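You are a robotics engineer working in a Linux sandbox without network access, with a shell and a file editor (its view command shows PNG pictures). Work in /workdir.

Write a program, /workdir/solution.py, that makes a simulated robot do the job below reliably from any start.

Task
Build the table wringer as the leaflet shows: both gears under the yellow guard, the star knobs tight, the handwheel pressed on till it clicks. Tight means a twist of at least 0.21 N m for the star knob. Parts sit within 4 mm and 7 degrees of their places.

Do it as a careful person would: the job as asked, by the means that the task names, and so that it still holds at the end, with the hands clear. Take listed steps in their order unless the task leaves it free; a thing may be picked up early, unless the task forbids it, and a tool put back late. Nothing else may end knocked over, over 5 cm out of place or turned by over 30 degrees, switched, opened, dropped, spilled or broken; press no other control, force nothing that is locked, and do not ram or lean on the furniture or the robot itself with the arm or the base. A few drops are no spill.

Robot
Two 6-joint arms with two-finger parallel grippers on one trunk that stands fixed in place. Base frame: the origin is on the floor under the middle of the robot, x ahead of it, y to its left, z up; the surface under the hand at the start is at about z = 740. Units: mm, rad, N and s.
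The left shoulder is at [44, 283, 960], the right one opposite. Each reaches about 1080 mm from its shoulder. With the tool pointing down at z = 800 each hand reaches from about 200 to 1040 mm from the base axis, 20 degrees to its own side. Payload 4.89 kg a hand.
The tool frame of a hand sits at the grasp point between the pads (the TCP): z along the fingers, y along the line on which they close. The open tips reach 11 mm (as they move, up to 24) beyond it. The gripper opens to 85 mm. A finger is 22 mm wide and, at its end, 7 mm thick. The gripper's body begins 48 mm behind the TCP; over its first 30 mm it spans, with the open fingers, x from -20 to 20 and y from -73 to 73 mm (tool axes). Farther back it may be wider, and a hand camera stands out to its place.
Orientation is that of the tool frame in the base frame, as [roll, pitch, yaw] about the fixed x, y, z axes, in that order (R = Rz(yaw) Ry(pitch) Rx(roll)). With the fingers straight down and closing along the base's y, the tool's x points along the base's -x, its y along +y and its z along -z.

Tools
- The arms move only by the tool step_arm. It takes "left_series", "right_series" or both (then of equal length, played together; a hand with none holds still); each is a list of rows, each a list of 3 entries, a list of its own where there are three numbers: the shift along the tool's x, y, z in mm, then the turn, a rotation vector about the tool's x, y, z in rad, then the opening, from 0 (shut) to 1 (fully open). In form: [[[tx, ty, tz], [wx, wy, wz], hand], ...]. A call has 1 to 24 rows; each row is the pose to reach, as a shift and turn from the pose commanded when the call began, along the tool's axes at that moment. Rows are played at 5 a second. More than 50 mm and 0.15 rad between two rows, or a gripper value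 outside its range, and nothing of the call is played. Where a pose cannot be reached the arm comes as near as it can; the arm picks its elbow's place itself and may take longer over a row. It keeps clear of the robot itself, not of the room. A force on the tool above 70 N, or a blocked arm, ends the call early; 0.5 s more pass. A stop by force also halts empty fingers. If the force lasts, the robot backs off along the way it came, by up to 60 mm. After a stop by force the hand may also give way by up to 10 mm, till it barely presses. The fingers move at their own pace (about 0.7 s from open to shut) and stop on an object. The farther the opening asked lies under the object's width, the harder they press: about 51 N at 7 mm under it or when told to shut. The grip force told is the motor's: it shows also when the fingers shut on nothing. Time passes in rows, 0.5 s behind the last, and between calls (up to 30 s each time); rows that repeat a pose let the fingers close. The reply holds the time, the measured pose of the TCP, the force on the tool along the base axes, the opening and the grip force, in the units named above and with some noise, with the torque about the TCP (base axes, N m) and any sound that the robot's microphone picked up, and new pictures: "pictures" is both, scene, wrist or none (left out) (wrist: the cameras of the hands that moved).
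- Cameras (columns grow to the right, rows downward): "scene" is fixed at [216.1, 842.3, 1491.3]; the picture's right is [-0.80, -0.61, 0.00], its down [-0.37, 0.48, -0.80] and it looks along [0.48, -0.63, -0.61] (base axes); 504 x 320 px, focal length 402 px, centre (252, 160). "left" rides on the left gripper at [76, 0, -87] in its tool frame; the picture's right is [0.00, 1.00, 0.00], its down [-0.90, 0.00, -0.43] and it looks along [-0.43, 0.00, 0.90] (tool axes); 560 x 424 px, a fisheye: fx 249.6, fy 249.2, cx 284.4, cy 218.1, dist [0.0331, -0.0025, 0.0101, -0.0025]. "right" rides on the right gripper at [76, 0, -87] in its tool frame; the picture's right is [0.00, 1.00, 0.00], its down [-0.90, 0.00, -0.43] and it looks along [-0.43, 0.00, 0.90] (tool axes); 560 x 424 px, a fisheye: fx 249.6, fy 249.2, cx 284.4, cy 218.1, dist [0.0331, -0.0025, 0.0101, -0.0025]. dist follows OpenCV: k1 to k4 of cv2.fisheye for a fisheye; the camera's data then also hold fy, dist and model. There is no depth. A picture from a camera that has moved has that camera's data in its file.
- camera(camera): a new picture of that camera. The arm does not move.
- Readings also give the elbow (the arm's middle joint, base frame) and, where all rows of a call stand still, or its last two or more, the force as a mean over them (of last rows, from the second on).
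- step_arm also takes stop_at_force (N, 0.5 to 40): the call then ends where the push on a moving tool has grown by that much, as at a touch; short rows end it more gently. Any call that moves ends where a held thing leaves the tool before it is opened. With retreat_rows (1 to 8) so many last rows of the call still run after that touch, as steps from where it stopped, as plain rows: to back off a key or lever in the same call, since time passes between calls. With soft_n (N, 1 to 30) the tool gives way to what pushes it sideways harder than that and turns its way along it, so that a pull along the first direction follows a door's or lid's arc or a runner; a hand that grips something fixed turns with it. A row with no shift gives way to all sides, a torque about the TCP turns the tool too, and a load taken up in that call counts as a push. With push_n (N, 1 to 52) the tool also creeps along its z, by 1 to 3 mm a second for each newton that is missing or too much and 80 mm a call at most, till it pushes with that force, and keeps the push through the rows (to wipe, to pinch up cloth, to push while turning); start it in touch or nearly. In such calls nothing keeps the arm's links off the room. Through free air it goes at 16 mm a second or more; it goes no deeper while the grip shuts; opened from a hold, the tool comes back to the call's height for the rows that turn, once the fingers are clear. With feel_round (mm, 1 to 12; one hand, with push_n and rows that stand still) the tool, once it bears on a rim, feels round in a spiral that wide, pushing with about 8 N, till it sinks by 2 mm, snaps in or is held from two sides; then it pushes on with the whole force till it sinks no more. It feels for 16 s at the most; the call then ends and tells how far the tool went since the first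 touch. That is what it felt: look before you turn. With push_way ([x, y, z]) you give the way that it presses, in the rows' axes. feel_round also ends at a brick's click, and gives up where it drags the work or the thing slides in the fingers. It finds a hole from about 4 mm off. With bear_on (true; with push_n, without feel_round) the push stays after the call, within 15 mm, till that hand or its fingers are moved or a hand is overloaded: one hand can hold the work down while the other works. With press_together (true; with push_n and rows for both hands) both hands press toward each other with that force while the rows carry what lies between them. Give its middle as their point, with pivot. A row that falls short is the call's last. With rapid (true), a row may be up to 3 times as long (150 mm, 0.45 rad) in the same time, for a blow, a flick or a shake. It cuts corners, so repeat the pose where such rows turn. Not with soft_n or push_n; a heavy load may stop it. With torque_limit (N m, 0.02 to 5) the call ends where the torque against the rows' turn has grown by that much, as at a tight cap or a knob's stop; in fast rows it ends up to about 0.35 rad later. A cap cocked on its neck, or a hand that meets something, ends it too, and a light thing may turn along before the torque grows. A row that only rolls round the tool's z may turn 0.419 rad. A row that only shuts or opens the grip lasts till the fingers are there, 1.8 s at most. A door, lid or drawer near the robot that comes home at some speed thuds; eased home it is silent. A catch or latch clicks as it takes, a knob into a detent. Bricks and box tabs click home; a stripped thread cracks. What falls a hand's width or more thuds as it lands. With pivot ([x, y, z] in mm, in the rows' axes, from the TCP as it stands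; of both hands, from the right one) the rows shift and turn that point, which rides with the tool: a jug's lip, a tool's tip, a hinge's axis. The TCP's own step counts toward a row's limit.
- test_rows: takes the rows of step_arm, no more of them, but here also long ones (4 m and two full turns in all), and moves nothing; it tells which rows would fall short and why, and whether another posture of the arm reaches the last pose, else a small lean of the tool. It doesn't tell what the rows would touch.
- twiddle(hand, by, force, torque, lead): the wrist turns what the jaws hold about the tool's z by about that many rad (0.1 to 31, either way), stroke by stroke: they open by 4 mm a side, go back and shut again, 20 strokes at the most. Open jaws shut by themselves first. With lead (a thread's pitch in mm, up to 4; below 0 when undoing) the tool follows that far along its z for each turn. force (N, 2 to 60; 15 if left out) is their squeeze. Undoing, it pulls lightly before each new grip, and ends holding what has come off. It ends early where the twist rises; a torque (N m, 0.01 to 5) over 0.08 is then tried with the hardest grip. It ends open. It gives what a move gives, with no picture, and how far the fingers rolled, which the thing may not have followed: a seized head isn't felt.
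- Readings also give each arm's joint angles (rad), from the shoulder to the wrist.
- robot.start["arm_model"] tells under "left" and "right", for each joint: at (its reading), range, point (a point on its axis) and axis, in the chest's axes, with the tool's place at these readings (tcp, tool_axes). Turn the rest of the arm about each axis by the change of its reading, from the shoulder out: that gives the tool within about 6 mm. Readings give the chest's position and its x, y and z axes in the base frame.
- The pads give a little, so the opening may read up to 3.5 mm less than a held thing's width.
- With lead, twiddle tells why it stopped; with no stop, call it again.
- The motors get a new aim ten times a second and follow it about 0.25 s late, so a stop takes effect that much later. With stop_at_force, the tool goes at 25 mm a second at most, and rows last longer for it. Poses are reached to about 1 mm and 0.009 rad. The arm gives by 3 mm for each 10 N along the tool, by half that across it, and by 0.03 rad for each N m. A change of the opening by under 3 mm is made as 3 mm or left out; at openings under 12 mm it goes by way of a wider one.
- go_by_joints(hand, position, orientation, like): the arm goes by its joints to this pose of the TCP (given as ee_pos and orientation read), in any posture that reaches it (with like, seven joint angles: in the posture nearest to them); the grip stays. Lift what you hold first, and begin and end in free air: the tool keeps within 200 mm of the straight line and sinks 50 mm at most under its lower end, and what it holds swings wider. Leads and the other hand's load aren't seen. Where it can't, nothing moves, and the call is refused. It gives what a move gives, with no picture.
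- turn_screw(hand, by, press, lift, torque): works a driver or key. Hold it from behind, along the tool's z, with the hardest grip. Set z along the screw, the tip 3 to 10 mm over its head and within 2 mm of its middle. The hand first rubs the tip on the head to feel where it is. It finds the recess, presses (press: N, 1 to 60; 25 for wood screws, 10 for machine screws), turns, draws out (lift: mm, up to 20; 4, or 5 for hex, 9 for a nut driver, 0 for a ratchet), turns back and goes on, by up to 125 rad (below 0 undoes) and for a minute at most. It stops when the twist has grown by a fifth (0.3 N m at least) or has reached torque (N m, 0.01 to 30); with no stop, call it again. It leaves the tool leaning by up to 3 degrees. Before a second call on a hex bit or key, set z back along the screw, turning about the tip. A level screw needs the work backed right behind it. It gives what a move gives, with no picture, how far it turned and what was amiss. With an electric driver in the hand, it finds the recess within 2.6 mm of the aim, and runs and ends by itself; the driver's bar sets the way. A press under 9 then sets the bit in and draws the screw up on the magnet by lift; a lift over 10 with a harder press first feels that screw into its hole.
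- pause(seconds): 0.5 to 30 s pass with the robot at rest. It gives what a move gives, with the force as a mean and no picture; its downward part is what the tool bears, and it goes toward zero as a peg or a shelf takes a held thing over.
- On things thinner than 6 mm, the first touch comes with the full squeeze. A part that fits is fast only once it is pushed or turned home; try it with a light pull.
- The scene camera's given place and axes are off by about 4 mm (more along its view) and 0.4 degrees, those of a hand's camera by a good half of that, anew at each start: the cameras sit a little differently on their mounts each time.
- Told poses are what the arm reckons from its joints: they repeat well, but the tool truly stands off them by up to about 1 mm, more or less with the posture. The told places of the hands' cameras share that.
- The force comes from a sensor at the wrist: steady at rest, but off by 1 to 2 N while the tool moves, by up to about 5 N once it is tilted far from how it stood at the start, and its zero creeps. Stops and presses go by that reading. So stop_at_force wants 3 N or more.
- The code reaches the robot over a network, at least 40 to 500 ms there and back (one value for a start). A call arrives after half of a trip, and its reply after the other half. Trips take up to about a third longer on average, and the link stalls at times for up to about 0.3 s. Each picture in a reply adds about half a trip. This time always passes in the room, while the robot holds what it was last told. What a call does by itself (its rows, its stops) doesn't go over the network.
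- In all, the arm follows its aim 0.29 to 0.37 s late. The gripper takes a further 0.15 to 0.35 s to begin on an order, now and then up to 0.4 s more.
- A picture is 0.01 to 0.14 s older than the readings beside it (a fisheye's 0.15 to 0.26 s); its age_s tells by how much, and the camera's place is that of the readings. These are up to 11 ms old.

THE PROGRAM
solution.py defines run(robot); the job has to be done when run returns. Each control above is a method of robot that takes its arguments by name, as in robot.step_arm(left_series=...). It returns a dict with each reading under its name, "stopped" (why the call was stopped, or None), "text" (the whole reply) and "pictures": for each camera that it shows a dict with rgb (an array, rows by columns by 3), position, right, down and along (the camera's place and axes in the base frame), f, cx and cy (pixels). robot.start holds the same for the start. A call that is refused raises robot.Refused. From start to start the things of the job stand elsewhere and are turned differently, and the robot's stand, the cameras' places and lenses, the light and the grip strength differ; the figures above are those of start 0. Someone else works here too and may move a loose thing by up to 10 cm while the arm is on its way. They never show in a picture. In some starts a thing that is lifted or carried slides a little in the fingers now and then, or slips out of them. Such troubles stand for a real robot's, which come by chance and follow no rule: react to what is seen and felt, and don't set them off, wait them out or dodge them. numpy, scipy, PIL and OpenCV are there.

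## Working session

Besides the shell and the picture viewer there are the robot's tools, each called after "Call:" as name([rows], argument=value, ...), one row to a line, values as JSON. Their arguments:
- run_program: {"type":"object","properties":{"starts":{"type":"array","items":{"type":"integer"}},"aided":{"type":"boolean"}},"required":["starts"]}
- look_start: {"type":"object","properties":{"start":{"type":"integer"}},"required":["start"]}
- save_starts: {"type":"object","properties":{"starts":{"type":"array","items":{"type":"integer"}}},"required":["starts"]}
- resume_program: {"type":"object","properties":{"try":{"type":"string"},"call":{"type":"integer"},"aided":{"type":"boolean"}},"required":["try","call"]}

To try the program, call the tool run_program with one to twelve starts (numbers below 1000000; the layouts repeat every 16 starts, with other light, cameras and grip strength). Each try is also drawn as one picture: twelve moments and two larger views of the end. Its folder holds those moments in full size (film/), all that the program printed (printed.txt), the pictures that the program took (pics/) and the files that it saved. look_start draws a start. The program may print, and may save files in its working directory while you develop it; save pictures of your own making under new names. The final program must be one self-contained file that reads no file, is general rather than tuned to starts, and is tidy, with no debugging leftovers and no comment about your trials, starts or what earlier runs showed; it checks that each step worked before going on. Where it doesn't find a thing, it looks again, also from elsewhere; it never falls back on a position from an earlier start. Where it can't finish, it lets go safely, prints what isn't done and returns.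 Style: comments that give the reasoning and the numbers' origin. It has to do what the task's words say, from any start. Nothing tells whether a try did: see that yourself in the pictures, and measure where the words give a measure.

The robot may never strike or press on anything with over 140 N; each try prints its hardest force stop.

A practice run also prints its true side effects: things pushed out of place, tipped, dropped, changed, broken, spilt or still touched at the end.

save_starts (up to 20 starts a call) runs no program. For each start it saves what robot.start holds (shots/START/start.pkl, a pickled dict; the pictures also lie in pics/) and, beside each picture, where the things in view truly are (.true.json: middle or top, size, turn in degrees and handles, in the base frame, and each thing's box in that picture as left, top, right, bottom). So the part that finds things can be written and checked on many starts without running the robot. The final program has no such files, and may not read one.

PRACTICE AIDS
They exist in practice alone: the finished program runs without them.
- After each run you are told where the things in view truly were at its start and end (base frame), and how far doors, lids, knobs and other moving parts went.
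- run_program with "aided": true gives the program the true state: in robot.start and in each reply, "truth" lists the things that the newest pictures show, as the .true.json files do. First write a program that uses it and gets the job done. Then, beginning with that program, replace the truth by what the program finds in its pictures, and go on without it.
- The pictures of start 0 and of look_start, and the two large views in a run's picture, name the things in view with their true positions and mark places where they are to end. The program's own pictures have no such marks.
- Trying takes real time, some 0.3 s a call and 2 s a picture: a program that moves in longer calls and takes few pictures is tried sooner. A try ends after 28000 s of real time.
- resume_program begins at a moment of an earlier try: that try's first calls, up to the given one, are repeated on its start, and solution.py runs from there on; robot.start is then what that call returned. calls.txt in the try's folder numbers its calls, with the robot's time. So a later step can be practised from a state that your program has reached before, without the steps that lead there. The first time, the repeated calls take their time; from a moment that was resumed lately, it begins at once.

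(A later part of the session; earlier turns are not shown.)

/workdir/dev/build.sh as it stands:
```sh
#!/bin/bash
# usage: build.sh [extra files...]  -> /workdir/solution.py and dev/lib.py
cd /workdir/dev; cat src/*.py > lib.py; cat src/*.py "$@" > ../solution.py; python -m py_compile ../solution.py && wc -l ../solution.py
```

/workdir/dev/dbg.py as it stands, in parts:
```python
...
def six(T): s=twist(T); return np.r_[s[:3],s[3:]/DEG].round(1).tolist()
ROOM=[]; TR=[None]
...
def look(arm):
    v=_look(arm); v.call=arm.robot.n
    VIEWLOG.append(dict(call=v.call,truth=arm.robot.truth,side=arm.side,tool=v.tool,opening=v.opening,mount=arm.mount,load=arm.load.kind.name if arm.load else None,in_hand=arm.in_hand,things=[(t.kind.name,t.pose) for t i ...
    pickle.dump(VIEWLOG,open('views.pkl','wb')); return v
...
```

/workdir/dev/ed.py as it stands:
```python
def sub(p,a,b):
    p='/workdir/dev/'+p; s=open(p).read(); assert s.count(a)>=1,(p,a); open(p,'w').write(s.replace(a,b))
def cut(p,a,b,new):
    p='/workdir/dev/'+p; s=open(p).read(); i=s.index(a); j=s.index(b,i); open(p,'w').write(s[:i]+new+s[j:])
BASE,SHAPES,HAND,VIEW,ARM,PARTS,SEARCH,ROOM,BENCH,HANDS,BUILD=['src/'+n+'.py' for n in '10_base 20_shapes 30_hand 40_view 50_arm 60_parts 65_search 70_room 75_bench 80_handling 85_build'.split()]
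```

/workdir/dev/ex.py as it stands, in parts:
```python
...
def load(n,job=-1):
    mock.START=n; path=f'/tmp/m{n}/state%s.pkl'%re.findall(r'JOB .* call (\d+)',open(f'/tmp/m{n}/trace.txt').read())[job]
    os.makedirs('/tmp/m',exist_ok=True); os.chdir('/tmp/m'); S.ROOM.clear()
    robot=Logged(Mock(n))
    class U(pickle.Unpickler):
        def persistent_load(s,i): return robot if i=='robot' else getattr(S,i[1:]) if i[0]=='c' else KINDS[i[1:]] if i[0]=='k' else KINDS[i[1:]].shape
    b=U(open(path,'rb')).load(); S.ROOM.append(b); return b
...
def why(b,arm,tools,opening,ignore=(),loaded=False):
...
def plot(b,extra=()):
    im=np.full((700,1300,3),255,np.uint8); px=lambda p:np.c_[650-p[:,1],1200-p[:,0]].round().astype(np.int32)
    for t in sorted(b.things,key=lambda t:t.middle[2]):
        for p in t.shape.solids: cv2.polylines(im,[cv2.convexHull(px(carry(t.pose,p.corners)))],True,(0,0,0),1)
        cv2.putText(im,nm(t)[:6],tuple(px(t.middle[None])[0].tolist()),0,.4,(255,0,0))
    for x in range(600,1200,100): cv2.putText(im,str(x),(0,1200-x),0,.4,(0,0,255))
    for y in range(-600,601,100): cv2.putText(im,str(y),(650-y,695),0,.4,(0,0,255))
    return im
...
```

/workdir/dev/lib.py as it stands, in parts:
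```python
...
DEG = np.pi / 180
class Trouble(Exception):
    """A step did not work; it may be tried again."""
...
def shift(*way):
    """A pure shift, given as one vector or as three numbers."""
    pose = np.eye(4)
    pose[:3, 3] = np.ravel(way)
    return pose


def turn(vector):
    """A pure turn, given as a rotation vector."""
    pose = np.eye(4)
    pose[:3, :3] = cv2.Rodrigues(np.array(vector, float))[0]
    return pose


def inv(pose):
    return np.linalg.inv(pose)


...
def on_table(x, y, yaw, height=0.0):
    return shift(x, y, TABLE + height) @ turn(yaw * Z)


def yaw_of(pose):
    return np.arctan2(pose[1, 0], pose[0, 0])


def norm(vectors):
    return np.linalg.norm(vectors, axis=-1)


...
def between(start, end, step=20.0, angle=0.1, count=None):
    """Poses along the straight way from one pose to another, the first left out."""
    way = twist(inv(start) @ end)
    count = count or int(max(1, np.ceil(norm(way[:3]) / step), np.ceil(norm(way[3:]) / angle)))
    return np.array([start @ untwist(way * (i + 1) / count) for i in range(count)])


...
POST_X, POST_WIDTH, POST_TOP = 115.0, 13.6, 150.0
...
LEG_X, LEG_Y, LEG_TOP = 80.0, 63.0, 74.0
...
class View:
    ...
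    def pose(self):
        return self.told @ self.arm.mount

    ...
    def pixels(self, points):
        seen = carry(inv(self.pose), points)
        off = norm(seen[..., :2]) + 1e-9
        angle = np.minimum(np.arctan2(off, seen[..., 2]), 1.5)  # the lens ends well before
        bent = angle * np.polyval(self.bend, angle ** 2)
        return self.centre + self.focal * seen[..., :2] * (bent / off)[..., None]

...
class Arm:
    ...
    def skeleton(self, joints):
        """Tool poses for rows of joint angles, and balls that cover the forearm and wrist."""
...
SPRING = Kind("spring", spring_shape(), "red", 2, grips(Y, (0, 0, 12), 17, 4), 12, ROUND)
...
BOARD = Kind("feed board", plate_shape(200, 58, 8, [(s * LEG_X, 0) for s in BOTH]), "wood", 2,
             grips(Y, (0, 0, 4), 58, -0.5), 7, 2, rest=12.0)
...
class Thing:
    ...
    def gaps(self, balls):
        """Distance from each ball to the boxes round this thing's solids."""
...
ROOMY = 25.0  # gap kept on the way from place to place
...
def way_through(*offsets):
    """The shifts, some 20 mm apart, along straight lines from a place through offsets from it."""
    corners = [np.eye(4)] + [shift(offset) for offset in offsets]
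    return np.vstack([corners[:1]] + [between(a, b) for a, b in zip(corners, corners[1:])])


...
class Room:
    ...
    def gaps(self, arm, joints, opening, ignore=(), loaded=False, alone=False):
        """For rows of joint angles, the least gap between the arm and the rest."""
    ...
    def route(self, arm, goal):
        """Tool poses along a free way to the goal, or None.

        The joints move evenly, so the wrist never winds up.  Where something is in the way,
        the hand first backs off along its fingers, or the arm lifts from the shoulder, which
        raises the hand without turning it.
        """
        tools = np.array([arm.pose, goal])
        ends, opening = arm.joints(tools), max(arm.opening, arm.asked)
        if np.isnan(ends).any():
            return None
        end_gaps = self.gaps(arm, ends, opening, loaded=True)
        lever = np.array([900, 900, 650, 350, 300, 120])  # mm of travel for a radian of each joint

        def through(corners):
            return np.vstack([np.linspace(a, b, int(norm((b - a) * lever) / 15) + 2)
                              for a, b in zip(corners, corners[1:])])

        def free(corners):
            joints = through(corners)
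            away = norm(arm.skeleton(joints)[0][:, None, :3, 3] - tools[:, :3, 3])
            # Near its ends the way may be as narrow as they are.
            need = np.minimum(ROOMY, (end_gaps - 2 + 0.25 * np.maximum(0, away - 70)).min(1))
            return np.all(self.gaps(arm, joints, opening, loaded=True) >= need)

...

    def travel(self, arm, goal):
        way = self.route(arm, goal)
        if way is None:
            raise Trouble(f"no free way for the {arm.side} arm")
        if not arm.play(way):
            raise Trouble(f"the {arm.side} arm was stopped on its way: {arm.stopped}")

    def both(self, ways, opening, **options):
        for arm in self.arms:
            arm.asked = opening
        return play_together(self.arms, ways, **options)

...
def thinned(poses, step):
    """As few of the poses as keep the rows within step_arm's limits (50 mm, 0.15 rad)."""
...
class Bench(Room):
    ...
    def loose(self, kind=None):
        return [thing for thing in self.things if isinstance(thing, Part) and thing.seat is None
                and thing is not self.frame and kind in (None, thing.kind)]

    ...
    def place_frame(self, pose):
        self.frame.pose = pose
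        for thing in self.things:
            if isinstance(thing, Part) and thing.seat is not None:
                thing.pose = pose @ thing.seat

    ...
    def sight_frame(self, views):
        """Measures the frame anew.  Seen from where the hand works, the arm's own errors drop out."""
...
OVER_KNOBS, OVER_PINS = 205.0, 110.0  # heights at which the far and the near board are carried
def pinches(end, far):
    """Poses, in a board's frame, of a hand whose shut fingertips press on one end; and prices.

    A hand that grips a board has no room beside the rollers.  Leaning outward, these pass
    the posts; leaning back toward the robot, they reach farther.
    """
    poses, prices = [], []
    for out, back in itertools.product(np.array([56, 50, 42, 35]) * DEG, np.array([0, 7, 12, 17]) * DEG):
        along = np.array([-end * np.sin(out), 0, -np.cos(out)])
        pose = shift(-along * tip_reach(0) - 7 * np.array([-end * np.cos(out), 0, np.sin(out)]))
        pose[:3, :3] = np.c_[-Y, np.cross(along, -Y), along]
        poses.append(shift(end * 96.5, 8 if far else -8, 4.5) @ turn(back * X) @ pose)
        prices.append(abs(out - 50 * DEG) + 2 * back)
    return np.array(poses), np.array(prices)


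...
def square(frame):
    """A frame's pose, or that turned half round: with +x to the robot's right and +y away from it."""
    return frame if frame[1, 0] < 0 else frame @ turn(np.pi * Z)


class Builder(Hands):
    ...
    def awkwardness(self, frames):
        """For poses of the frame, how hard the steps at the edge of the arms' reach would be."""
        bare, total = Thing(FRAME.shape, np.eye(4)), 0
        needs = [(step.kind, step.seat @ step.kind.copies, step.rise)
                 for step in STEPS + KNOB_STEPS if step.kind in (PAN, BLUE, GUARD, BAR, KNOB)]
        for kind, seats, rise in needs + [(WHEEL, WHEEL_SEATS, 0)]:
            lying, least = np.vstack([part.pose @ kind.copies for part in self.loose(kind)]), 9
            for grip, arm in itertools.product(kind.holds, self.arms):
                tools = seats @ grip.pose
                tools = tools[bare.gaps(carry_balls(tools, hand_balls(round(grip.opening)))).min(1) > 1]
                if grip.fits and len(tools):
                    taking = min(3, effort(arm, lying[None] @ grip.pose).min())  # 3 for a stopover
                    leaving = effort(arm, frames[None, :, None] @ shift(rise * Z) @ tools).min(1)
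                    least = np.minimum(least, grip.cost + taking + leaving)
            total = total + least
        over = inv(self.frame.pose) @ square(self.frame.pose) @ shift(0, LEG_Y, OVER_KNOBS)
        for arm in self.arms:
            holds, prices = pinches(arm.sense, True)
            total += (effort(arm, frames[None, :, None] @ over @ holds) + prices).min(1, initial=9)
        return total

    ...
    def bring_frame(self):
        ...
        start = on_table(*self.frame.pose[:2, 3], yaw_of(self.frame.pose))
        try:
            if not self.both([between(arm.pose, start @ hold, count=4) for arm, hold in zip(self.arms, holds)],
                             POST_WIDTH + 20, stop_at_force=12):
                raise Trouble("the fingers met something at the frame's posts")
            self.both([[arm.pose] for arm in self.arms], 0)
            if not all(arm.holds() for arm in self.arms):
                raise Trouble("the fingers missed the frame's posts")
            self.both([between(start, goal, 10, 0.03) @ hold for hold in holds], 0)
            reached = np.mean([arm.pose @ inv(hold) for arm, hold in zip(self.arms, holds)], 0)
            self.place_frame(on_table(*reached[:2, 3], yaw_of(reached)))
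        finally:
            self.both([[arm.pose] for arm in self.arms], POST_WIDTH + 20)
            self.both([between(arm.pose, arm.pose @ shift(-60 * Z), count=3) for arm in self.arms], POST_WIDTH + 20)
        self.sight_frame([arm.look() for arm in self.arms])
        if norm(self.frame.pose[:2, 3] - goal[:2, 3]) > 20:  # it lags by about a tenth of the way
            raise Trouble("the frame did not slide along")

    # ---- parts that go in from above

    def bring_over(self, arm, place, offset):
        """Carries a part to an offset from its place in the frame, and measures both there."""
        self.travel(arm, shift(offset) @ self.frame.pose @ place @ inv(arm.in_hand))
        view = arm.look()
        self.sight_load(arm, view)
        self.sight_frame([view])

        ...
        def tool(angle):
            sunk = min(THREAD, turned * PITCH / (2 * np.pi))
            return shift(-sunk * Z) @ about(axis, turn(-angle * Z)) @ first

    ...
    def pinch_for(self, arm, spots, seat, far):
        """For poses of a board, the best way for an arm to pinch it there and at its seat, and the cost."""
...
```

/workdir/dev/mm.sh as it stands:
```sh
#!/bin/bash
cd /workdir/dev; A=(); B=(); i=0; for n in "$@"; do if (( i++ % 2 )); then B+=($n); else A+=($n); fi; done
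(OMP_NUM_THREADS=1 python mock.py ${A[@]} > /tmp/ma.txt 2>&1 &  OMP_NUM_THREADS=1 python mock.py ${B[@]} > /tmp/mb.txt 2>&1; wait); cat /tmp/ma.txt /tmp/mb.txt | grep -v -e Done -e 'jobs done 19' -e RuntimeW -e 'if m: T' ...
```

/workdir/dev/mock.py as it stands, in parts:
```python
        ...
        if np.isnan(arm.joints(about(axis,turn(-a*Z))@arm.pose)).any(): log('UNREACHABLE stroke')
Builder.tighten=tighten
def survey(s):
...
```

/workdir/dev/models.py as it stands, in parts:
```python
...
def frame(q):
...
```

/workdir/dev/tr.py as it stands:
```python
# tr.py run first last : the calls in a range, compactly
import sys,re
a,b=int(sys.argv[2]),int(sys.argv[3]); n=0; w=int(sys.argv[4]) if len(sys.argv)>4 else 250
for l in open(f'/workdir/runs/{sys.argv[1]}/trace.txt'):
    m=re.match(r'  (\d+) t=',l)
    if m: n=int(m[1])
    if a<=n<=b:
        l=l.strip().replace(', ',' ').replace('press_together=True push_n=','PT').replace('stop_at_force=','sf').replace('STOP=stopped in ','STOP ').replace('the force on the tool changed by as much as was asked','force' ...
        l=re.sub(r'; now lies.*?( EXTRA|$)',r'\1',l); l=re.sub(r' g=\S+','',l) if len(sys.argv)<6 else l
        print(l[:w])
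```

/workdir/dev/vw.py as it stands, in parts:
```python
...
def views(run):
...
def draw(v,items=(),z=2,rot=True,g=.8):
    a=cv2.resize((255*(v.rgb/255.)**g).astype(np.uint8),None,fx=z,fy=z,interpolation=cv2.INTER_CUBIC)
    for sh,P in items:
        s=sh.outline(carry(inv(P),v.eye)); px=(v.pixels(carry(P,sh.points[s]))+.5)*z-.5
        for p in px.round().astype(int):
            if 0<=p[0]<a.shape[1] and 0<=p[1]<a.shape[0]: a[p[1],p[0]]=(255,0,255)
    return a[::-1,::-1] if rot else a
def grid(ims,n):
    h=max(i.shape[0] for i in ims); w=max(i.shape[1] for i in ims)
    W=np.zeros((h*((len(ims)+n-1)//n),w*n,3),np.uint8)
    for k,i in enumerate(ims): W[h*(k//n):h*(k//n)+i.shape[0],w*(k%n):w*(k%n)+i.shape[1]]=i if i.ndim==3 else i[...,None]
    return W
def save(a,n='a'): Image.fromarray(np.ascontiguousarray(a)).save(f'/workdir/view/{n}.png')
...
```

```bash
cd /workdir/dev; python tr.py 030_start39 213 306 150 | grep -E "FIT (sight_load|take|check)|TROUBLE|SLIDE|MOVE|TRUTH|STOP|JOB" | cut -c1-170; grep -h "FIT sight_load" /workdir/runs/030*/trace.txt | awk '{print $3}' | sort | uniq -c; python vw.py 030_start39 222,229,236,267 1.6 o
```

```text
FIT take spring [215] 0.80 d=[-0.7 -0.0 0.0 0.0 0.0 0.0]
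FIT sight_load spring [221] 0.45 d=[0.0 0.1 0.2 -0.0 0.2 0.0]
224 t=539.2 slide_in<enter l6 sf10 p=[846.0 136.3 920.1] f=[0.5 -0.9 -0.1] o=18.0 STOP row 6 (left hand): force
225 t=548.8 push<slide_in l2 push_n=10 feel_round=4 p=[850.9 136.1 911.9] f=[0.3 -1.7 -0.4] o=17.6 STOP row 2 (left hand): it sank and bears again or 
226 t=550.4 slide_in<enter l1 sf10 p=[852.2 136.0 910.2] f=[0.5 -1.7 1.9] o=17.6 STOP row 1 (left hand): force
227 t=556.6 push<slide_in l2 push_n=10 feel_round=4 p=[857.7 134.6 909.6] f=[-1.1 -1.3 0.3] o=17.6 STOP row 2 (left hand): it sank and bears again or 
SLIDE spring False [12.7 -1.0 54.6 0.1 -0.2 0.9]
FIT sight_load spring [231] 0.39 d=[-0.2 0.0 -0.1 0.0 -0.1 0.0]
234 t=565.8 slide_in<enter l6 sf10 p=[838.5 136.9 926.8] f=[1.4 -1.0 0.7] o=17.3 STOP row 6 (left hand): force
235 t=571.5 push<slide_in l2 push_n=10 feel_round=4 p=[838.8 136.7 926.8] f=[-0.3 -1.1 1.1] o=17.3 STOP row 2 (left hand): it sank and bears again or 
SLIDE spring False [0.5 0.1 54.4 0.3 0.5 0.4]
FIT sight_load spring [239] 0.58 d=[0.3 0.1 0.4 0.0 -0.2 0.0]
242 t=580.2 slide_in<enter l6 sf10 p=[838.2 136.8 926.8] f=[1.2 -1.7 0.4] o=17.3 STOP row 6 (left hand): force
SLIDE spring False [-3.6 1.2 51.7 -0.4 -1.3 -1.2]
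TROUBLE the spring does not go in
MOVE spring left cost 1.6 from [739.4 103.2 740.0 -0.0 0.0 28.8] to [859.3 136.2 869.0 0.0 -0.0 88.8] leans 10 10 skew 0
FIT take spring [263] 0.83 d=[0.1 -1.7 0.0 0.0 -0.0 0.1]
FIT sight_load spring [269] 0.52 d=[-0.1 0.3 -0.4 -0.1 0.0 -0.0]
272 t=655.2 slide_in<enter l6 sf10 p=[863.3 136.5 909.3] f=[0.7 -0.3 1.4] o=18.0 STOP row 6 (left hand): force
273 t=658.3 push<slide_in l2 push_n=10 feel_round=4 p=[864.5 136.0 900.3] f=[0.6 0.0 1.1] o=18.0 STOP row 2 (left hand): it sank and bears again or is
SLIDE spring True [-0.5 -1.8 0.8 -0.5 0.1 -0.0]
FIT check_seat spring [276] 0.86 d=[-0.3 2.5 -0.3 -0.0 -0.0 -0.0]
TRUTH red spring [-0.51  1.52 -0.49] tilt 4
JOB 11 guard call 276 t 661.0 cpu 68
MOVE guard left cost 2.5 from [988.8 227.3 740.0 -0.0 -0.0 -129.0] to [716.6 223.0 740.0 0.0 -0.0 15.0] leans 30 30 skew 0
FIT take guard [279] 0.99 d=[-1.6 -0.5 -0.1 0.0 0.0 0.3]
FIT sight_load guard [286] 0.99 d=[-0.0 0.0 -0.4 -0.0 -0.1 -0.0]
288 t=688.1 lower<set_down l4 sf5 p=[719.8 223.9 825.3] f=[1.0 0.8 1.2] o=51.8 STOP row 4 (left hand): force
MOVE guard right cost 0.8 from [716.4 223.0 740.0 0.0 0.0 15.0] to [853.5 -119.4 777.6 0.0 -0.0 88.4] leans 20 20 skew 0
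FIT take guard [294] 0.73 d=[-0.2 0.6 -0.2 -0.0 -0.0 0.5]
FIT sight_load guard [300] 0.97 d=[0.6 -0.1 -0.0 -0.0 0.2 0.0]
SLIDE guard True [0.2 0.1 -0.4 0.2 0.2 0.1]
FIT check_seat guard [306] 0.85 d=[-0.6 0.3 0.4 -0.1 0.2 0.0]
TRUTH yellow gear guard [-0.21  0.25 -0.46] tilt 0
JOB 12 top bar call 306 t 724.1 cpu 72
MOVE top bar left cost 0.9 from [852.4 408.1 740.0 0.0 -0.0 -2.1] to [858.9 22.2 890.0 -0.0 -0.0 -91.5] leans 20 20 skew 0
     14 black
      6 blue
     20 bronze
      7 cream
     10 drip
     10 feed
      8 guard
      5 handwheel
     17 spring
     15 star
      6 top
[3, 5, 8, 10, 13, 15, 17, 19, 21, 23, 26, 28, 30, 32, 34, 36, 38, 41, 44, 46, 50, 51, 57, 58, 61, 67, 73, 75, 81, 87, 89, 95, 104, 107, 114, 120, 123, 130, 141, 144, 150, 157, 161, 168, 174, 177, 187, 189, 192, 194, 197, 204, 213, 215, 221, 231, 239, 253, 255, 258, 260, 263, 269, 276, 279, 286, 294, 300, 306, 309, 316, 322, 326, 332, 383, 386, 392, 460, 463, 470, 477, 478, 483, 484, 487, 488, 490, 491, 497, 498, 502, 509, 516, 517, 522, 523, 525, 526, 528, 529, 535, 536, 540, 548, 554]Traceback (most recent call last):
  File "/workdir/dev/vw.py", line 35, in <module>
    save(grid(ims,int(3.4/z)))
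         ~~~~^^^^^^^^^^^^^^^^
  File "/workdir/dev/vw.py", line 23, in grid
    h=max(i.shape[0] for i in ims); w=max(i.shape[1] for i in ims)
ValueError: max() iterable argument is empty
```

```bash
cd /workdir/dev; cat > t.py <<'E'
from vw import *
V={v.call:v for v in views('030_start39')}
ims=[]
for c in (213,215,221,231,239,269):
    v=V[c]; l=v.log
    items=[(SPRING.shape,v.tool@l['in_hand'])] if l['load'] else []
    a=draw(v,items,3,rot=False); p=(v.pixels(v.tool[None,:3,3])[0]*3).astype(int)
    ims.append(a[max(0,p[1]-260):p[1]+200,p[0]-230:p[0]+230][::-1,::-1])
    if l['load']: print(c,six(l['in_hand']))
save(grid(ims,3))
E
python t.py; python tr.py 030_start39 213 223 150
```

```text
221 [3.7, -0.0, 31.6, 0.0, -160.2, -0.0]
231 [-3.1, 0.1, 38.9, -0.0, -161.5, 0.0]
239 [-10.3, 0.2, 43.9, -0.0, -164.3, 0.0]
269 [2.1, 0.0, 30.2, -122.2, -122.2, 10.5]
214 t=524.6 travel<take l8 p=[740.7 101.4 832.3] f=[0.0 -1.9 0.1] o=29.5
FIT take spring [215] 0.80 d=[-0.7 -0.0 0.0 0.0 0.0 0.0]
216 t=526.3 take<take l3 p=[753.4 101.7 794.4] f=[-0.6 -1.3 0.0] o=29.5
217 t=528.1 take<take l2 sf10 p=[762.1 100.6 771.3] f=[-3.4 -1.5 1.5] o=29.5
218 t=529.8 grip<take l1 p=[762.0 100.7 771.0] f=[-4.5 -1.2 0.7] o=18.0
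219 t=531.3 take<take l3 p=[762.4 101.3 811.0] f=[0.4 -1.5 -0.6] o=18.0
220 t=534.0 travel<bring_over l9 p=[856.1 136.6 954.4] f=[0.3 -1.3 -0.1] o=18.0
FIT sight_load spring [221] 0.45 d=[0.0 0.1 0.2 -0.0 0.2 0.0]
FIT measure frame [221] 0.72 d=[0.2 2.0 -0.0 0.0 -0.0 0.1]
222 t=535.5 slide_in<enter l1 p=[844.9 136.7 959.8] f=[0.7 -1.4 -0.8] o=18.0
223 t=536.6 slide_in<enter l1 p=[846.2 136.7 953.9] f=[0.7 -1.6 -0.4] o=18.0
```

View /workdir/view/a.png

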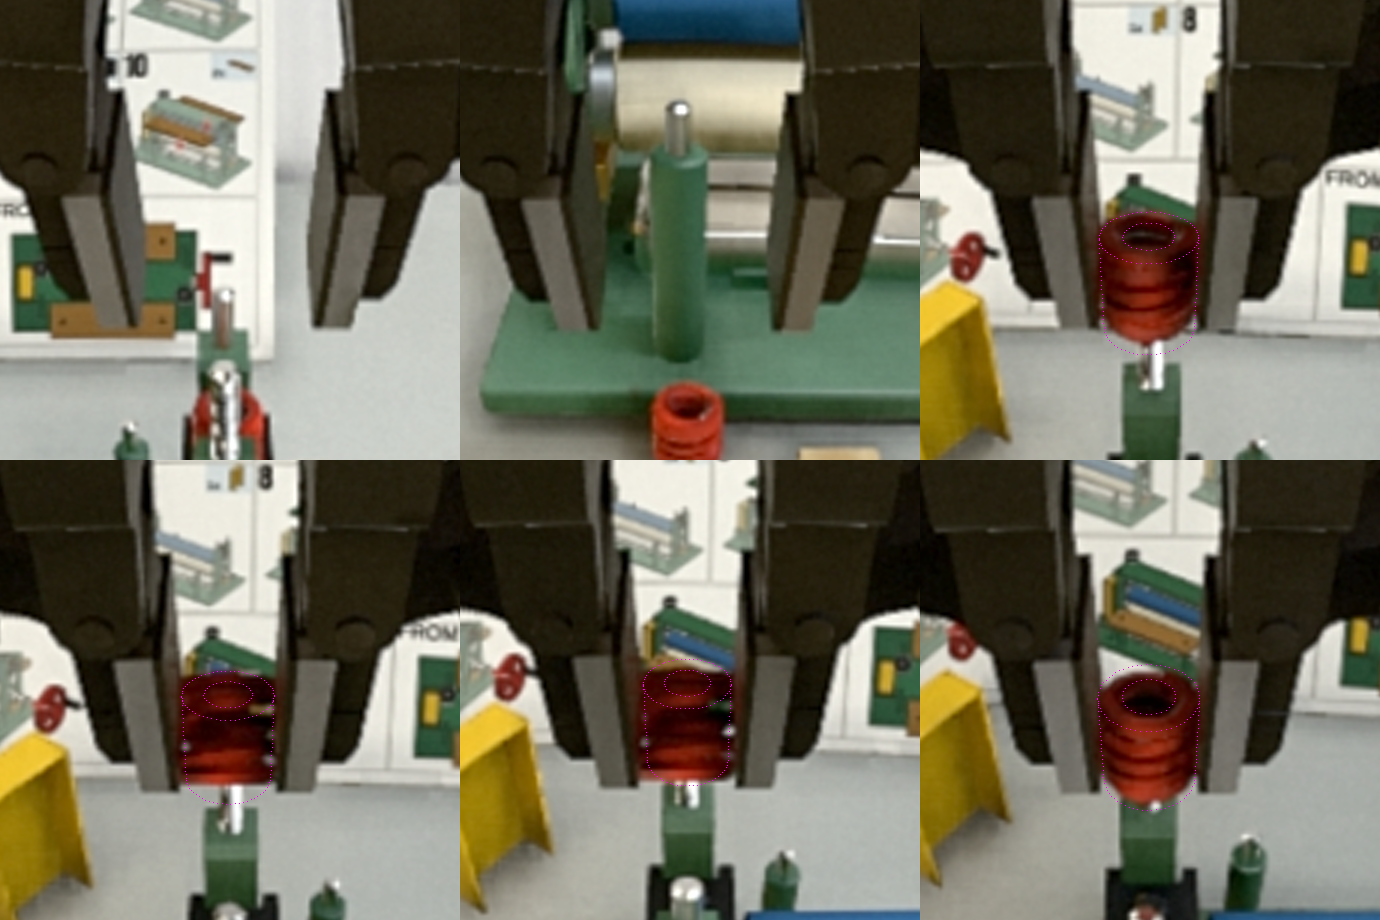

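```bash
cd /workdir/dev; python vw.py 030_start39 187,189,192,194,502,509 1.1 >/dev/null
```

```text
(no output)
```

View /workdir/view/a.png

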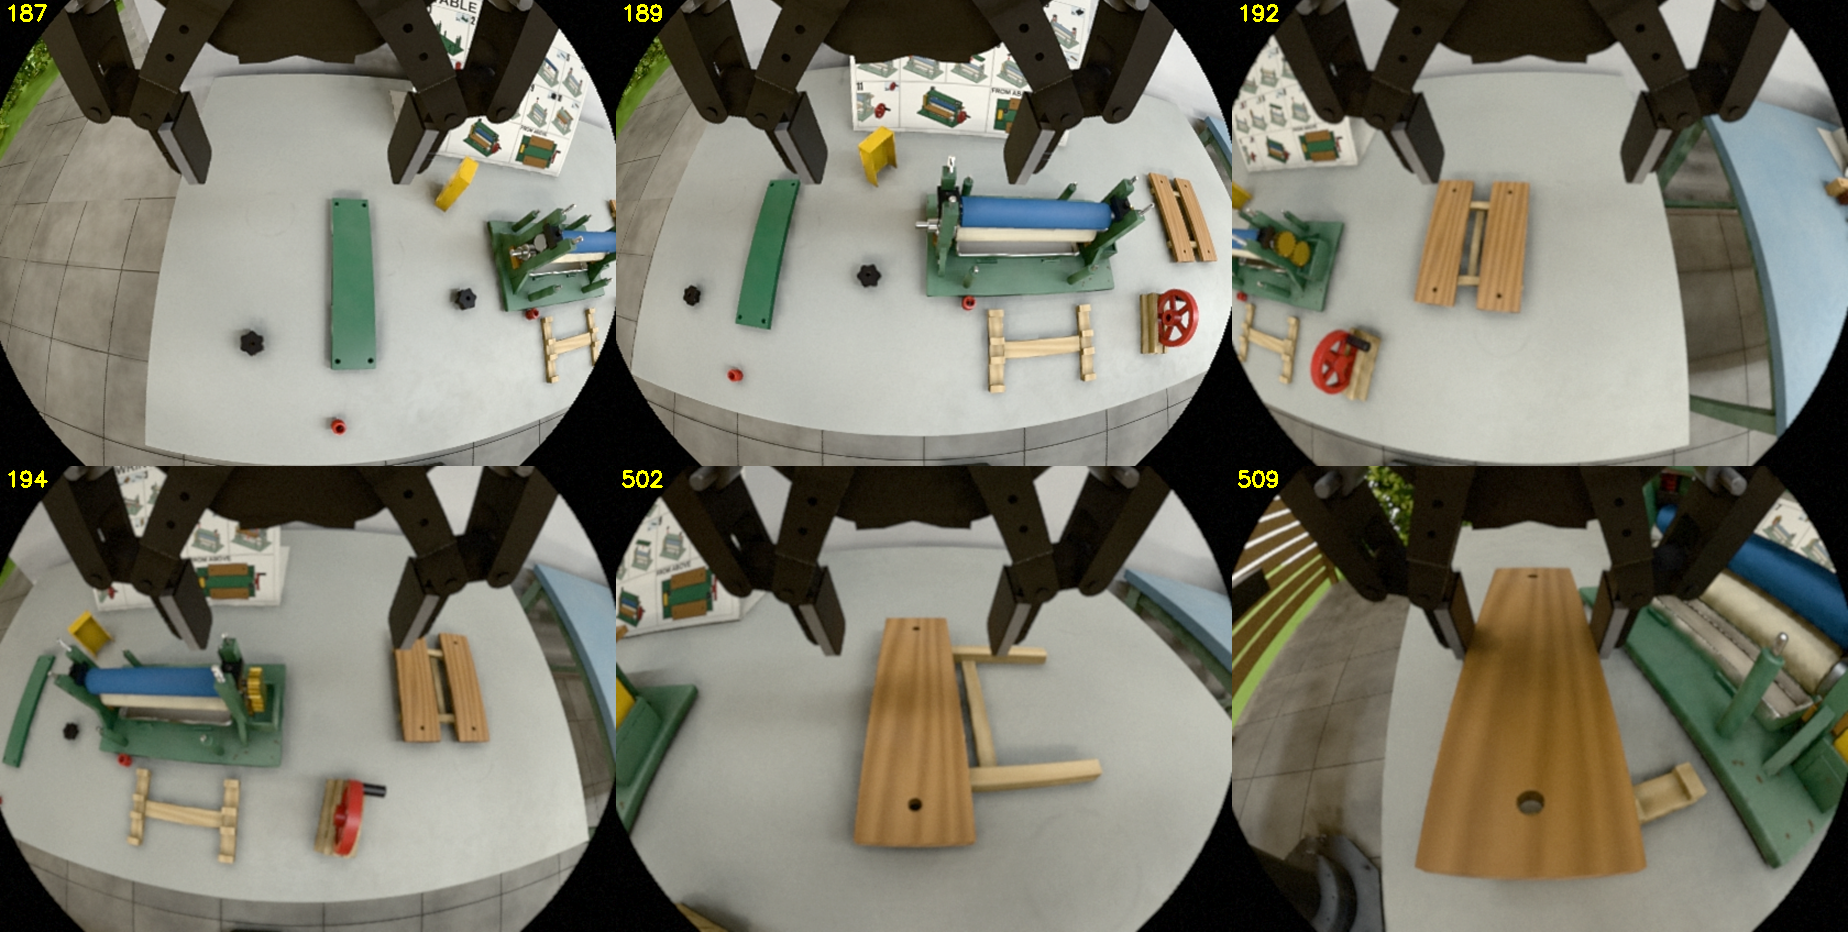

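```bash
cd /workdir/dev; cp -r src src_v030; cat > e.py <<'E'
from ed import *
# ---- routes
cut(ROOM,'        def free(corners):','    def travel',
'''        def free(corners, share):
            joints = through(corners)
            away = norm(arm.skeleton(joints)[0][:, None, :3, 3] - tools[:, :3, 3])
            # Near its ends the way may be as narrow as they are.
            need = np.minimum(ROOMY, (end_gaps - 2 + 0.25 * np.maximum(0, away - 70)).min(1))
            return np.all(self.gaps(arm, joints, opening, loaded=True) >= np.minimum(need, share * need))

        @functools.cache
        def outlet(end, share, back, up, lift):
            backed = arm.joints(shift(up * Z) @ tools[end] @ shift(-back * Z))
            corners = [ends[end], backed, backed - lift / 900 * np.array([0, 1, 0, 1, 0, 0])]
            return corners if not np.isnan(backed).any() and free(corners, share) else None

        detours = [(back, up, lift) for back, up in ((0, 0), (60, 0), (0, 70), (120, 0), (0, 140))
                   for lift in (0, 45, 90, 150, 230, 340)]
        for share in 1, 0.4:  # a narrower way is better than none
            for first, last in sorted(itertools.product(detours, repeat=2), key=np.sum):
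                out, home = outlet(0, share, *first), outlet(1, share, *last)
                if out and home and free([out[-1], home[-1]], share):
                    poses = arm.skeleton(through(out + home[::-1]))[0]
                    return thinned(np.vstack([poses[:-1], [goal]]), 35 if arm.load else 45)
        return None

''')
sub(ROOM,'''the hand first backs off along its fingers, or the arm lifts from the shoulder, which
        raises the hand without turning it.''','''the hand first backs off along its fingers or straight up, or the arm lifts from the
        shoulder, which raises the hand without turning it.''')
# ---- far board
sub(BUILD,"np.array([56, 50, 42, 35]) * DEG, np.array([0, 7, 12, 17]) * DEG","np.array([62, 56, 50, 42, 35]) * DEG, np.array([0, 7, 12, 17, 22]) * DEG")
sub(BUILD,"shift(0, LEG_Y, OVER_KNOBS)\n","shift(0, LEG_Y + 10, OVER_KNOBS)  # with 10 mm to spare\n")
cut(BUILD,"            self.both([between(start, goal, 10, 0.03)","    # ---- parts that go in from above",
'''            for _ in range(3):  # arms and pads give, so the frame lags by about a tenth of the way
                way = between(start, goal, 10, 0.03) @ inv(start)
                self.both([way @ arm.pose for arm in self.arms], 0)
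                reached = np.mean([arm.pose @ inv(hold) for arm, hold in zip(self.arms, holds)], 0)
                self.place_frame(on_table(*reached[:2, 3], yaw_of(reached)))
                self.sight_frame([arm.look() for arm in self.arms])
                start = on_table(*self.frame.pose[:2, 3], yaw_of(self.frame.pose))
                holds = [inv(start) @ arm.pose for arm in self.arms]
                if norm(start[:2, 3] - goal[:2, 3]) < 4:
                    break
        finally:
            self.both([[arm.pose] for arm in self.arms], POST_WIDTH + 20)
            self.both([between(arm.pose, arm.pose @ shift(-60 * Z), count=3) for arm in self.arms], POST_WIDTH + 20)
        self.sight_frame([arm.look() for arm in self.arms])
        if norm(self.frame.pose[:2, 3] - goal[:2, 3]) > 15:
            raise Trouble("the frame did not slide along")

''')
E
python e.py; ./build.sh dbg.py; ./mm.sh 1 5 8 0; for r in 33 37 38 40; do python tr.py 030_start$r 0 125 200 | grep -A14 "bring_frame l4 r4 sf12" | grep -E "bring_frame|FIT" | cut -c1-200 | sed -n '2,3p;6,9p'; done
```

```text
2006 ../solution.py
   TROUBLE the drip pan did not meet the post
Not done: drip pan call 55
jobs done 4 of 19
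1  STATION [948.6, 72.1, -84.0] -> [920.0, 75.0, -90.0] clear [] 16s t=130.2
     bron:l4.0/10d66 bron:l4.0/50d20 drip:l3.7/20 drip:l2.7/20
   TROUBLE the drip pan did not meet the post
Not done: drip pan call 78
jobs done 4 of 19
8  STATION [961.3, -139.9, -85.0] -> [910.0, 25.0, -85.0] clear ['star knob'] 21s t=200.8
     knob:l1.4/20 bron:l4.1/10d66 bron:l5.4/10d-36 bron:r4.1/20d66 drip:l6.1/10 drip:l3.4/20
   TROUBLE the drip pan did not meet the post
Not done: drip pan call 95
jobs done 4 of 19
5  STATION [986.7, -80.8, -99.0] -> [910.0, 75.0, -90.0] clear ['black block', 'bronze block', 'drip pan', 'spring', 'spring'] 20s t=213.0
     drip:l2.7/10 blac:r0.2/10 bron:l1.9/20d-36 spri:l1.2/20 spri:l1.4/20 bron:l4.0/50d20 bron:l4.3/30d66 drip:l3.6/20
   TROUBLE the drip pan did not meet the post
Not done: drip pan call 43
jobs done 4 of 19
0  STATION [873.4, 24.2, -100.0] -> [830.0, 25.0, -90.0] clear [] 14s t=108.2
     bron:l4.0/50d20 bron:l4.0/20d66 drip:l2.0/10
```

```bash
cd /workdir/dev; sed -i 's/^Builder.tighten=tighten/Builder.tighten=tighten; Builder.gauge_pan=lambda *a:None/' mock.py; ./mm.sh 1 5 8 0; for r in 33 37 38 40; do grep -E "bring_frame|FIT measure|JOB 2" /workdir/runs/030_start$r/trace.txt | sed '/JOB 2/q' | cut -c1-230 | tail -6; done
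```

```text
1  STATION [948.6, 72.1, -84.0] -> [920.0, 75.0, -90.0] clear [] 57s t=553.0
     bron:l4.0/10d66 bron:l4.0/50d20 drip:l3.7/20 drip:l2.7/20 crea:l0.6/23 blue:l0.5/15 blac:r1.4/10 blac:l1.2/20 blac:r1.2/20 spri:l1.6/10 spri:l2.6/30 guar:l1.5/20 top :l1.5/30 knob:l2.4/20 knob:l3.8/30 boar:r8.0/20 boar:r2.4/30 hand:r1.6/50
   TROUBLE no grip brings a feed board to its place
Not done: far feed board call 211
jobs done 15 of 19
8  STATION [961.3, -139.9, -85.0] -> [910.0, 25.0, -85.0] clear ['star knob'] 45s t=439.0
     knob:l1.4/20 bron:l4.1/10d66 bron:l5.4/10d-36 bron:r4.1/20d66 drip:l6.1/10 drip:l3.4/20 crea:l0.1/23 blue:l0.6/15 blac:r2.0/40 blac:r1.2/20 spri:l1.6/10 spri:l3.1/20 spri:r2.0/20 guar:l1.2/10 top :l1.3/30 knob:l2.4/20 knob:r3.0/30
5  STATION [986.7, -80.8, -99.0] -> [910.0, 75.0, -90.0] clear ['black block', 'bronze block', 'drip pan', 'spring', 'spring'] 55s t=609.6
     drip:l2.7/10 blac:r0.2/10 bron:l1.9/20d-36 spri:l1.2/20 spri:l1.4/20 bron:l4.0/50d20 bron:l4.3/30d66 drip:l3.6/20 crea:l0.1/23 blue:l0.2/15 blac:l1.5/30 blac:r1.6/20 spri:l1.6/10 spri:r2.0/20 guar:l1.3/10 top :l1.2/30 knob:l2.3/20 knob:l3.4/30 boar:r6.6/10 boar:r2.1/10 hand:r1.6/50
0  STATION [873.4, 24.2, -100.0] -> [830.0, 25.0, -90.0] clear [] 47s t=500.8
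     bron:l4.0/50d20 bron:l4.0/20d66 drip:l2.0/10 crea:l0.1/7 blue:l0.0/8 blac:l1.1/10 blac:r1.1/10 spri:l1.6/10 spri:l2.0/20 guar:l1.2/30 top :l0.9/10 knob:l1.8/0 knob:r1.8/0 boar:r2.7/10 boar:r2.4/10 hand:r1.6/50
  48 t=114.7 bring_frame<attempt l1 r1 p=[912.7, 183.9, 861.1] f=[-1.0, -0.1, -0.9] o=14.0 g=42.5 p=[936.8, -45.2, 860.4] f=[-0.3, -1.8, -0.7] o=14.0 g=42.9
  49 t=116.4 bring_frame<attempt l4 r4 p=[899.5, 187.4, 859.6] f=[10.7, -7.6, -0.6] o=14.0 g=42.8 p=[898.1, -42.8, 857.2] f=[3.8, -6.4, -0.7] o=14.0 g=43.0
  50 t=118.8 bring_frame<attempt l1 r1 p=[899.5, 187.4, 859.6] f=[-0.1, -0.6, -0.9] o=33.5 g=0.0 p=[898.1, -42.8, 857.2] f=[-1.1, -2.0, -0.7] o=33.5 g=0.0
  51 t=120.1 bring_frame<attempt l3 r3 p=[857.8, 189.8, 906.3] f=[-0.7, -1.0, -0.7] o=33.5 g=0.1 p=[857.5, -40.6, 906.0] f=[-1.3, -0.5, -0.9] o=33.5 g=0.0
 FIT measure frame [52, 53] 0.71 d=[-0.7, 4.1, 0.1, 0.0, 0.0, 0.4]
JOB 2 bronze block call 53 t 120.1 cpu 31
 FIT measure frame [120, 121] 0.33 d=[0.7, 3.0, 0.6, 0.0, -0.0, -0.2]
 FIT measure frame [120, 121] 0.32 d=[-0.9, -0.5, 0.2, 0.0, -0.0, -0.4]
 FIT measure frame [120, 121] 0.41 d=[1.9, -0.0, 0.1, -0.0, 0.0, -2.4]
 FIT measure frame [120, 121] 0.30 d=[-0.4, -1.6, 0.5, 0.0, -0.0, -1.5]
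 FIT measure frame [120, 121] 0.34 d=[0.8, -4.2, 0.1, -0.0, 0.0, -1.1]
JOB 2 bronze block call 121 t 234.1 cpu 43
  60 t=127.0 bring_frame<attempt l1 r1 p=[880.7, 96.4, 861.2] f=[1.7, -0.8, 0.2] o=14.0 g=56.6 p=[934.0, -126.0, 860.3] f=[-0.7, 2.9, -0.3] o=14.0 g=57.1
  61 t=129.9 bring_frame<attempt l11 r11 p=[835.5, 188.2, 850.4] f=[0.4, -6.9, -10.1] o=14.0 g=56.5 p=[836.3, -41.0, 855.4] f=[-0.9, 3.3, -7.0] o=14.0 g=56.8
  62 t=132.5 bring_frame<attempt l1 r1 p=[835.5, 188.2, 850.4] f=[0.6, 1.8, -0.4] o=33.5 g=0.0 p=[836.4, -41.0, 855.5] f=[-0.2, 0.4, -0.6] o=33.5 g=0.2
  63 t=133.8 bring_frame<attempt l3 r3 p=[798.1, 191.2, 905.6] f=[0.8, 1.6, -0.5] o=33.5 g=0.0 p=[797.2, -41.8, 906.4] f=[-0.3, 1.0, -1.0] o=33.5 g=0.1
 FIT measure frame [64, 65] 0.70 d=[0.3, 4.8, 0.9, -0.0, -0.0, -0.1]
JOB 2 bronze block call 65 t 133.8 cpu 31
  59 t=157.8 bring_frame<attempt l1 r1 p=[929.5, -27.0, 860.9] f=[1.3, -6.7, -0.9] o=14.0 g=52.6 p=[948.5, -257.3, 861.1] f=[1.4, -0.9, 0.9] o=14.0 g=52.6
  60 t=162.2 bring_frame<attempt l18 r18 p=[875.7, 138.1, 848.0] f=[-3.5, -3.6, -17.8] o=14.0 g=52.8 p=[896.5, -92.3, 852.3] f=[3.9, -3.3, -5.3] o=13.7 g=53.2
  61 t=164.8 bring_frame<attempt l1 r1 p=[875.4, 138.3, 847.9] f=[0.2, -3.5, -0.7] o=33.6 g=0.0 p=[896.3, -92.1, 852.2] f=[0.7, 0.4, 0.5] o=33.9 g=0.0
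  62 t=166.2 bring_frame<attempt l3 r3 p=[838.0, 135.1, 906.4] f=[0.1, -3.1, -1.1] o=33.6 g=0.0 p=[857.1, -93.1, 906.0] f=[0.7, 0.9, 0.3] o=33.9 g=0.0
 FIT measure frame [63, 64] 0.62 d=[-0.7, -0.7, -0.7, -0.0, 0.0, -1.1]
JOB 2 bronze block call 64 t 166.2 cpu 34
```

```bash
cd /workdir/dev; cat > t.py <<'E'
from ex import *
for n in (8,1,5):
    b=load(n,15)
    print(n,six(b.frame.pose),six(b.rest.pose))
    seat = square(b.frame.pose) @ shift(0, LEG_Y, LEG_TOP)
    for arm in b.arms:
        holds,pr=pinches(arm.sense,True)
        for h,(out,back) in zip(holds,itertools.product([62,56,50,42,35],[0,7,12,17,22])):
            tools=np.vstack([way_through((OVER_KNOBS-LEG_TOP)*Z), way_through(20*(arm.sense*seat[:3,0]+Z))])@seat@h
            w=why(b,arm,tools,0,b.loose(BOARD))
            if w!='unreachable' and w[0][0][0]>3: print(' ',arm.side,out,back,w[0][0],w[1])
    rest=square(b.rest.pose)
    spots = np.array([rest @ shift(0, (a + c) / 2, 13.5) @ turn(np.arctan2(c - a, 138) * Z) @ shift(along * X)
                          for a, c in itertools.product((-32.5, 0, 32.5), repeat=2) for along in (-22, 0, 22)])
    for arm in b.arms: print(b.pinch_for(arm,spots,seat,True)[1].round(1))
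    if n==8: cv2.imwrite('/workdir/view/a.png',plot(b))
E
python t.py
```

```text
8 [910.0, 24.9, 740.0, 0.0, 0.0, -85.0] [754.7, 5.0, 740.0, 0.0, 0.0, -88.0]
  left 62 0 (12.7, 'frame', [5.0, 6.0, 18.0, 6.0]) elbow 0.51
  left 62 7 (13.2, 'frame', [5.0, 6.0, 18.0, 6.0]) elbow 0.64
  left 62 12 (13.6, 'star knob', [6.0, -32.0, -35.0, 8.0]) elbow 0.72
  left 62 17 (9.9, 'star knob', [6.0, -32.0, -35.0, 8.0]) elbow 0.78
  left 62 22 (6.5, 'star knob', [6.0, -32.0, -35.0, 8.0]) elbow 0.83
  left 56 0 (13.5, 'frame', [5.0, 6.0, 18.0, 6.0]) elbow 0.46
  left 56 7 (13.8, 'frame', [5.0, 6.0, 18.0, 6.0]) elbow 0.62
  left 56 12 (9.5, 'star knob', [6.0, -48.0, -54.0, 8.0]) elbow 0.71
  left 56 17 (5.0, 'star knob', [6.0, -48.0, -54.0, 8.0]) elbow 0.79
  left 50 0 (14.0, 'frame', [5.0, -6.0, 18.0, 6.0]) elbow 0.38
  left 50 7 (11.3, 'star knob', [6.0, -55.0, -63.0, 8.0]) elbow 0.59
  left 50 12 (3.7, 'star knob', [6.0, -55.0, -63.0, 8.0]) elbow 0.70
  left 42 0 (13.9, 'frame', [5.0, -6.0, 18.0, 6.0]) elbow 0.21
  left 42 7 (10.3, 'star knob', [6.0, -55.0, -63.0, 8.0]) elbow 0.53
  left 35 7 (7.3, 'star knob', [7.0, -28.0, -84.0, 14.0]) elbow 0.46
  right 62 22 (13.4, 'frame', [5.0, 6.0, 18.0, 6.0]) elbow 0.29
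  right 56 17 (11.5, 'top bar', [6.0, 48.0, -54.0, 8.0]) elbow 0.14
  right 56 22 (7.7, 'top bar', [6.0, 40.0, -44.0, 8.0]) elbow 0.37
  right 50 17 (4.6, 'top bar', [6.0, 55.0, -63.0, 8.0]) elbow 0.20
  right 42 17 (3.2, 'top bar', [6.0, 55.0, -63.0, 8.0]) elbow 0.23
[1.5 1.5 3.7 1.5 1.5 3.7 1.4 1.4 inf 1.5 1.5 inf 1.5 1.5 3.7 1.5 1.5 3.7 inf inf inf 2.2 2.  inf 1.5 1.5 3.7]
[inf inf inf inf inf inf inf inf inf inf inf inf inf inf inf inf inf inf inf 4.5 4.5 inf inf inf inf inf inf]
1 [920.0, 75.0, 740.0, 0.0, 0.0, -90.0] [763.9, 14.0, 740.0, 0.0, 0.0, -85.0]
  left 62 12 (13.7, 'frame', [5.0, 6.0, 18.0, 6.0]) elbow 0.36
  left 62 17 (13.6, 'frame', [5.0, -6.0, 18.0, 6.0]) elbow 0.49
  left 62 22 (9.6, 'guard', [6.0, -40.0, -44.0, 8.0]) elbow 0.59
  left 56 7 (13.8, 'frame', [5.0, 6.0, 18.0, 6.0]) elbow 0.12
  left 56 12 (13.7, 'frame', [5.0, -6.0, 18.0, 6.0]) elbow 0.39
  left 56 17 (7.8, 'star knob', [6.0, -55.0, -63.0, 8.0]) elbow 0.53
  left 50 7 (13.8, 'frame', [5.0, -6.0, 18.0, 6.0]) elbow 0.09
  left 50 12 (8.5, 'star knob', [6.0, -55.0, -63.0, 8.0]) elbow 0.40
  right 62 17 (11.1, 'handwheel', 'link15') elbow 0.27
  right 56 17 (11.5, 'top bar', [6.0, 48.0, -54.0, 8.0]) elbow 0.31
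  right 56 22 (7.7, 'top bar', [6.0, 40.0, -44.0, 8.0]) elbow 0.43
  right 50 17 (4.6, 'top bar', [6.0, 55.0, -63.0, 8.0]) elbow 0.31
  right 42 17 (3.2, 'top bar', [6.0, 55.0, -63.0, 8.0]) elbow 0.28
[3.  3.  inf 2.9 2.9 inf 2.8 2.8 inf 3.  3.  inf 3.  3.  inf 2.9 2.9 inf inf inf inf 3.  3.  inf 3.  3.  inf]
[inf inf inf inf inf inf inf inf inf inf 3.9 4.5 inf inf inf inf inf inf inf 3.7 3.7 inf inf inf inf inf inf]
5 [910.0, 75.0, 740.0, 0.0, 0.0, -90.0] [733.6, 4.1, 740.0, -0.0, -0.0, -101.0]
  left 62 7 (13.2, 'frame', [5.0, 6.0, 18.0, 6.0]) elbow 0.32
  left 62 12 (12.5, 'star knob', [6.0, -25.0, -25.0, 8.0]) elbow 0.48
  left 62 17 (9.6, 'star knob', [6.0, -25.0, -25.0, 8.0]) elbow 0.59
  left 62 22 (7.0, 'star knob', [6.0, -25.0, -25.0, 8.0]) elbow 0.67
  left 56 7 (12.7, 'star knob', [12.0, -8.0, -20.0, 7.0]) elbow 0.33
  left 56 12 (9.2, 'star knob', [6.0, -40.0, -44.0, 8.0]) elbow 0.50
  left 56 17 (5.5, 'star knob', [6.0, -40.0, -44.0, 8.0]) elbow 0.62
  left 50 7 (9.8, 'star knob', [6.0, -55.0, -63.0, 8.0]) elbow 0.32
  left 50 12 (3.5, 'star knob', [6.0, -55.0, -63.0, 8.0]) elbow 0.51
  left 42 7 (8.1, 'star knob', [6.0, -55.0, -63.0, 8.0]) elbow 0.28
  left 35 7 (7.9, 'star knob', [7.0, -28.0, -84.0, 14.0]) elbow 0.20
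  right 62 12 (13.7, 'frame', [5.0, -6.0, 18.0, 6.0]) elbow 0.30
  right 62 17 (13.6, 'frame', [5.0, 6.0, 18.0, 6.0]) elbow 0.42
  right 62 22 (13.4, 'frame', [5.0, 6.0, 18.0, 6.0]) elbow 0.48
  right 56 12 (13.7, 'frame', [5.0, 6.0, 18.0, 6.0]) elbow 0.29
  right 56 17 (11.5, 'top bar', [6.0, 48.0, -54.0, 8.0]) elbow 0.44
  right 56 22 (7.7, 'top bar', [6.0, 40.0, -44.0, 8.0]) elbow 0.53
  right 50 12 (11.7, 'top bar', [6.0, 55.0, -63.0, 8.0]) elbow 0.26
  right 50 17 (4.6, 'top bar', [6.0, 55.0, -63.0, 8.0]) elbow 0.44
  right 42 12 (10.7, 'top bar', [6.0, 48.0, -54.0, 8.0]) elbow 0.15
  right 42 17 (3.2, 'top bar', [6.0, 55.0, -63.0, 8.0]) elbow 0.42
[2.7 2.7 inf 2.7 2.7 inf 2.6 2.6 inf 2.6 3.7 inf 2.7 2.7 inf 2.7 2.7 inf inf inf inf inf inf inf 2.7 3.5 inf]
[inf 2.9 2.9 inf 3.  inf inf 3.1 inf inf 2.7 2.8 inf 2.9 2.9 inf 3.  inf inf 2.7 2.7 inf 2.7 2.8 inf 2.9 inf]
```

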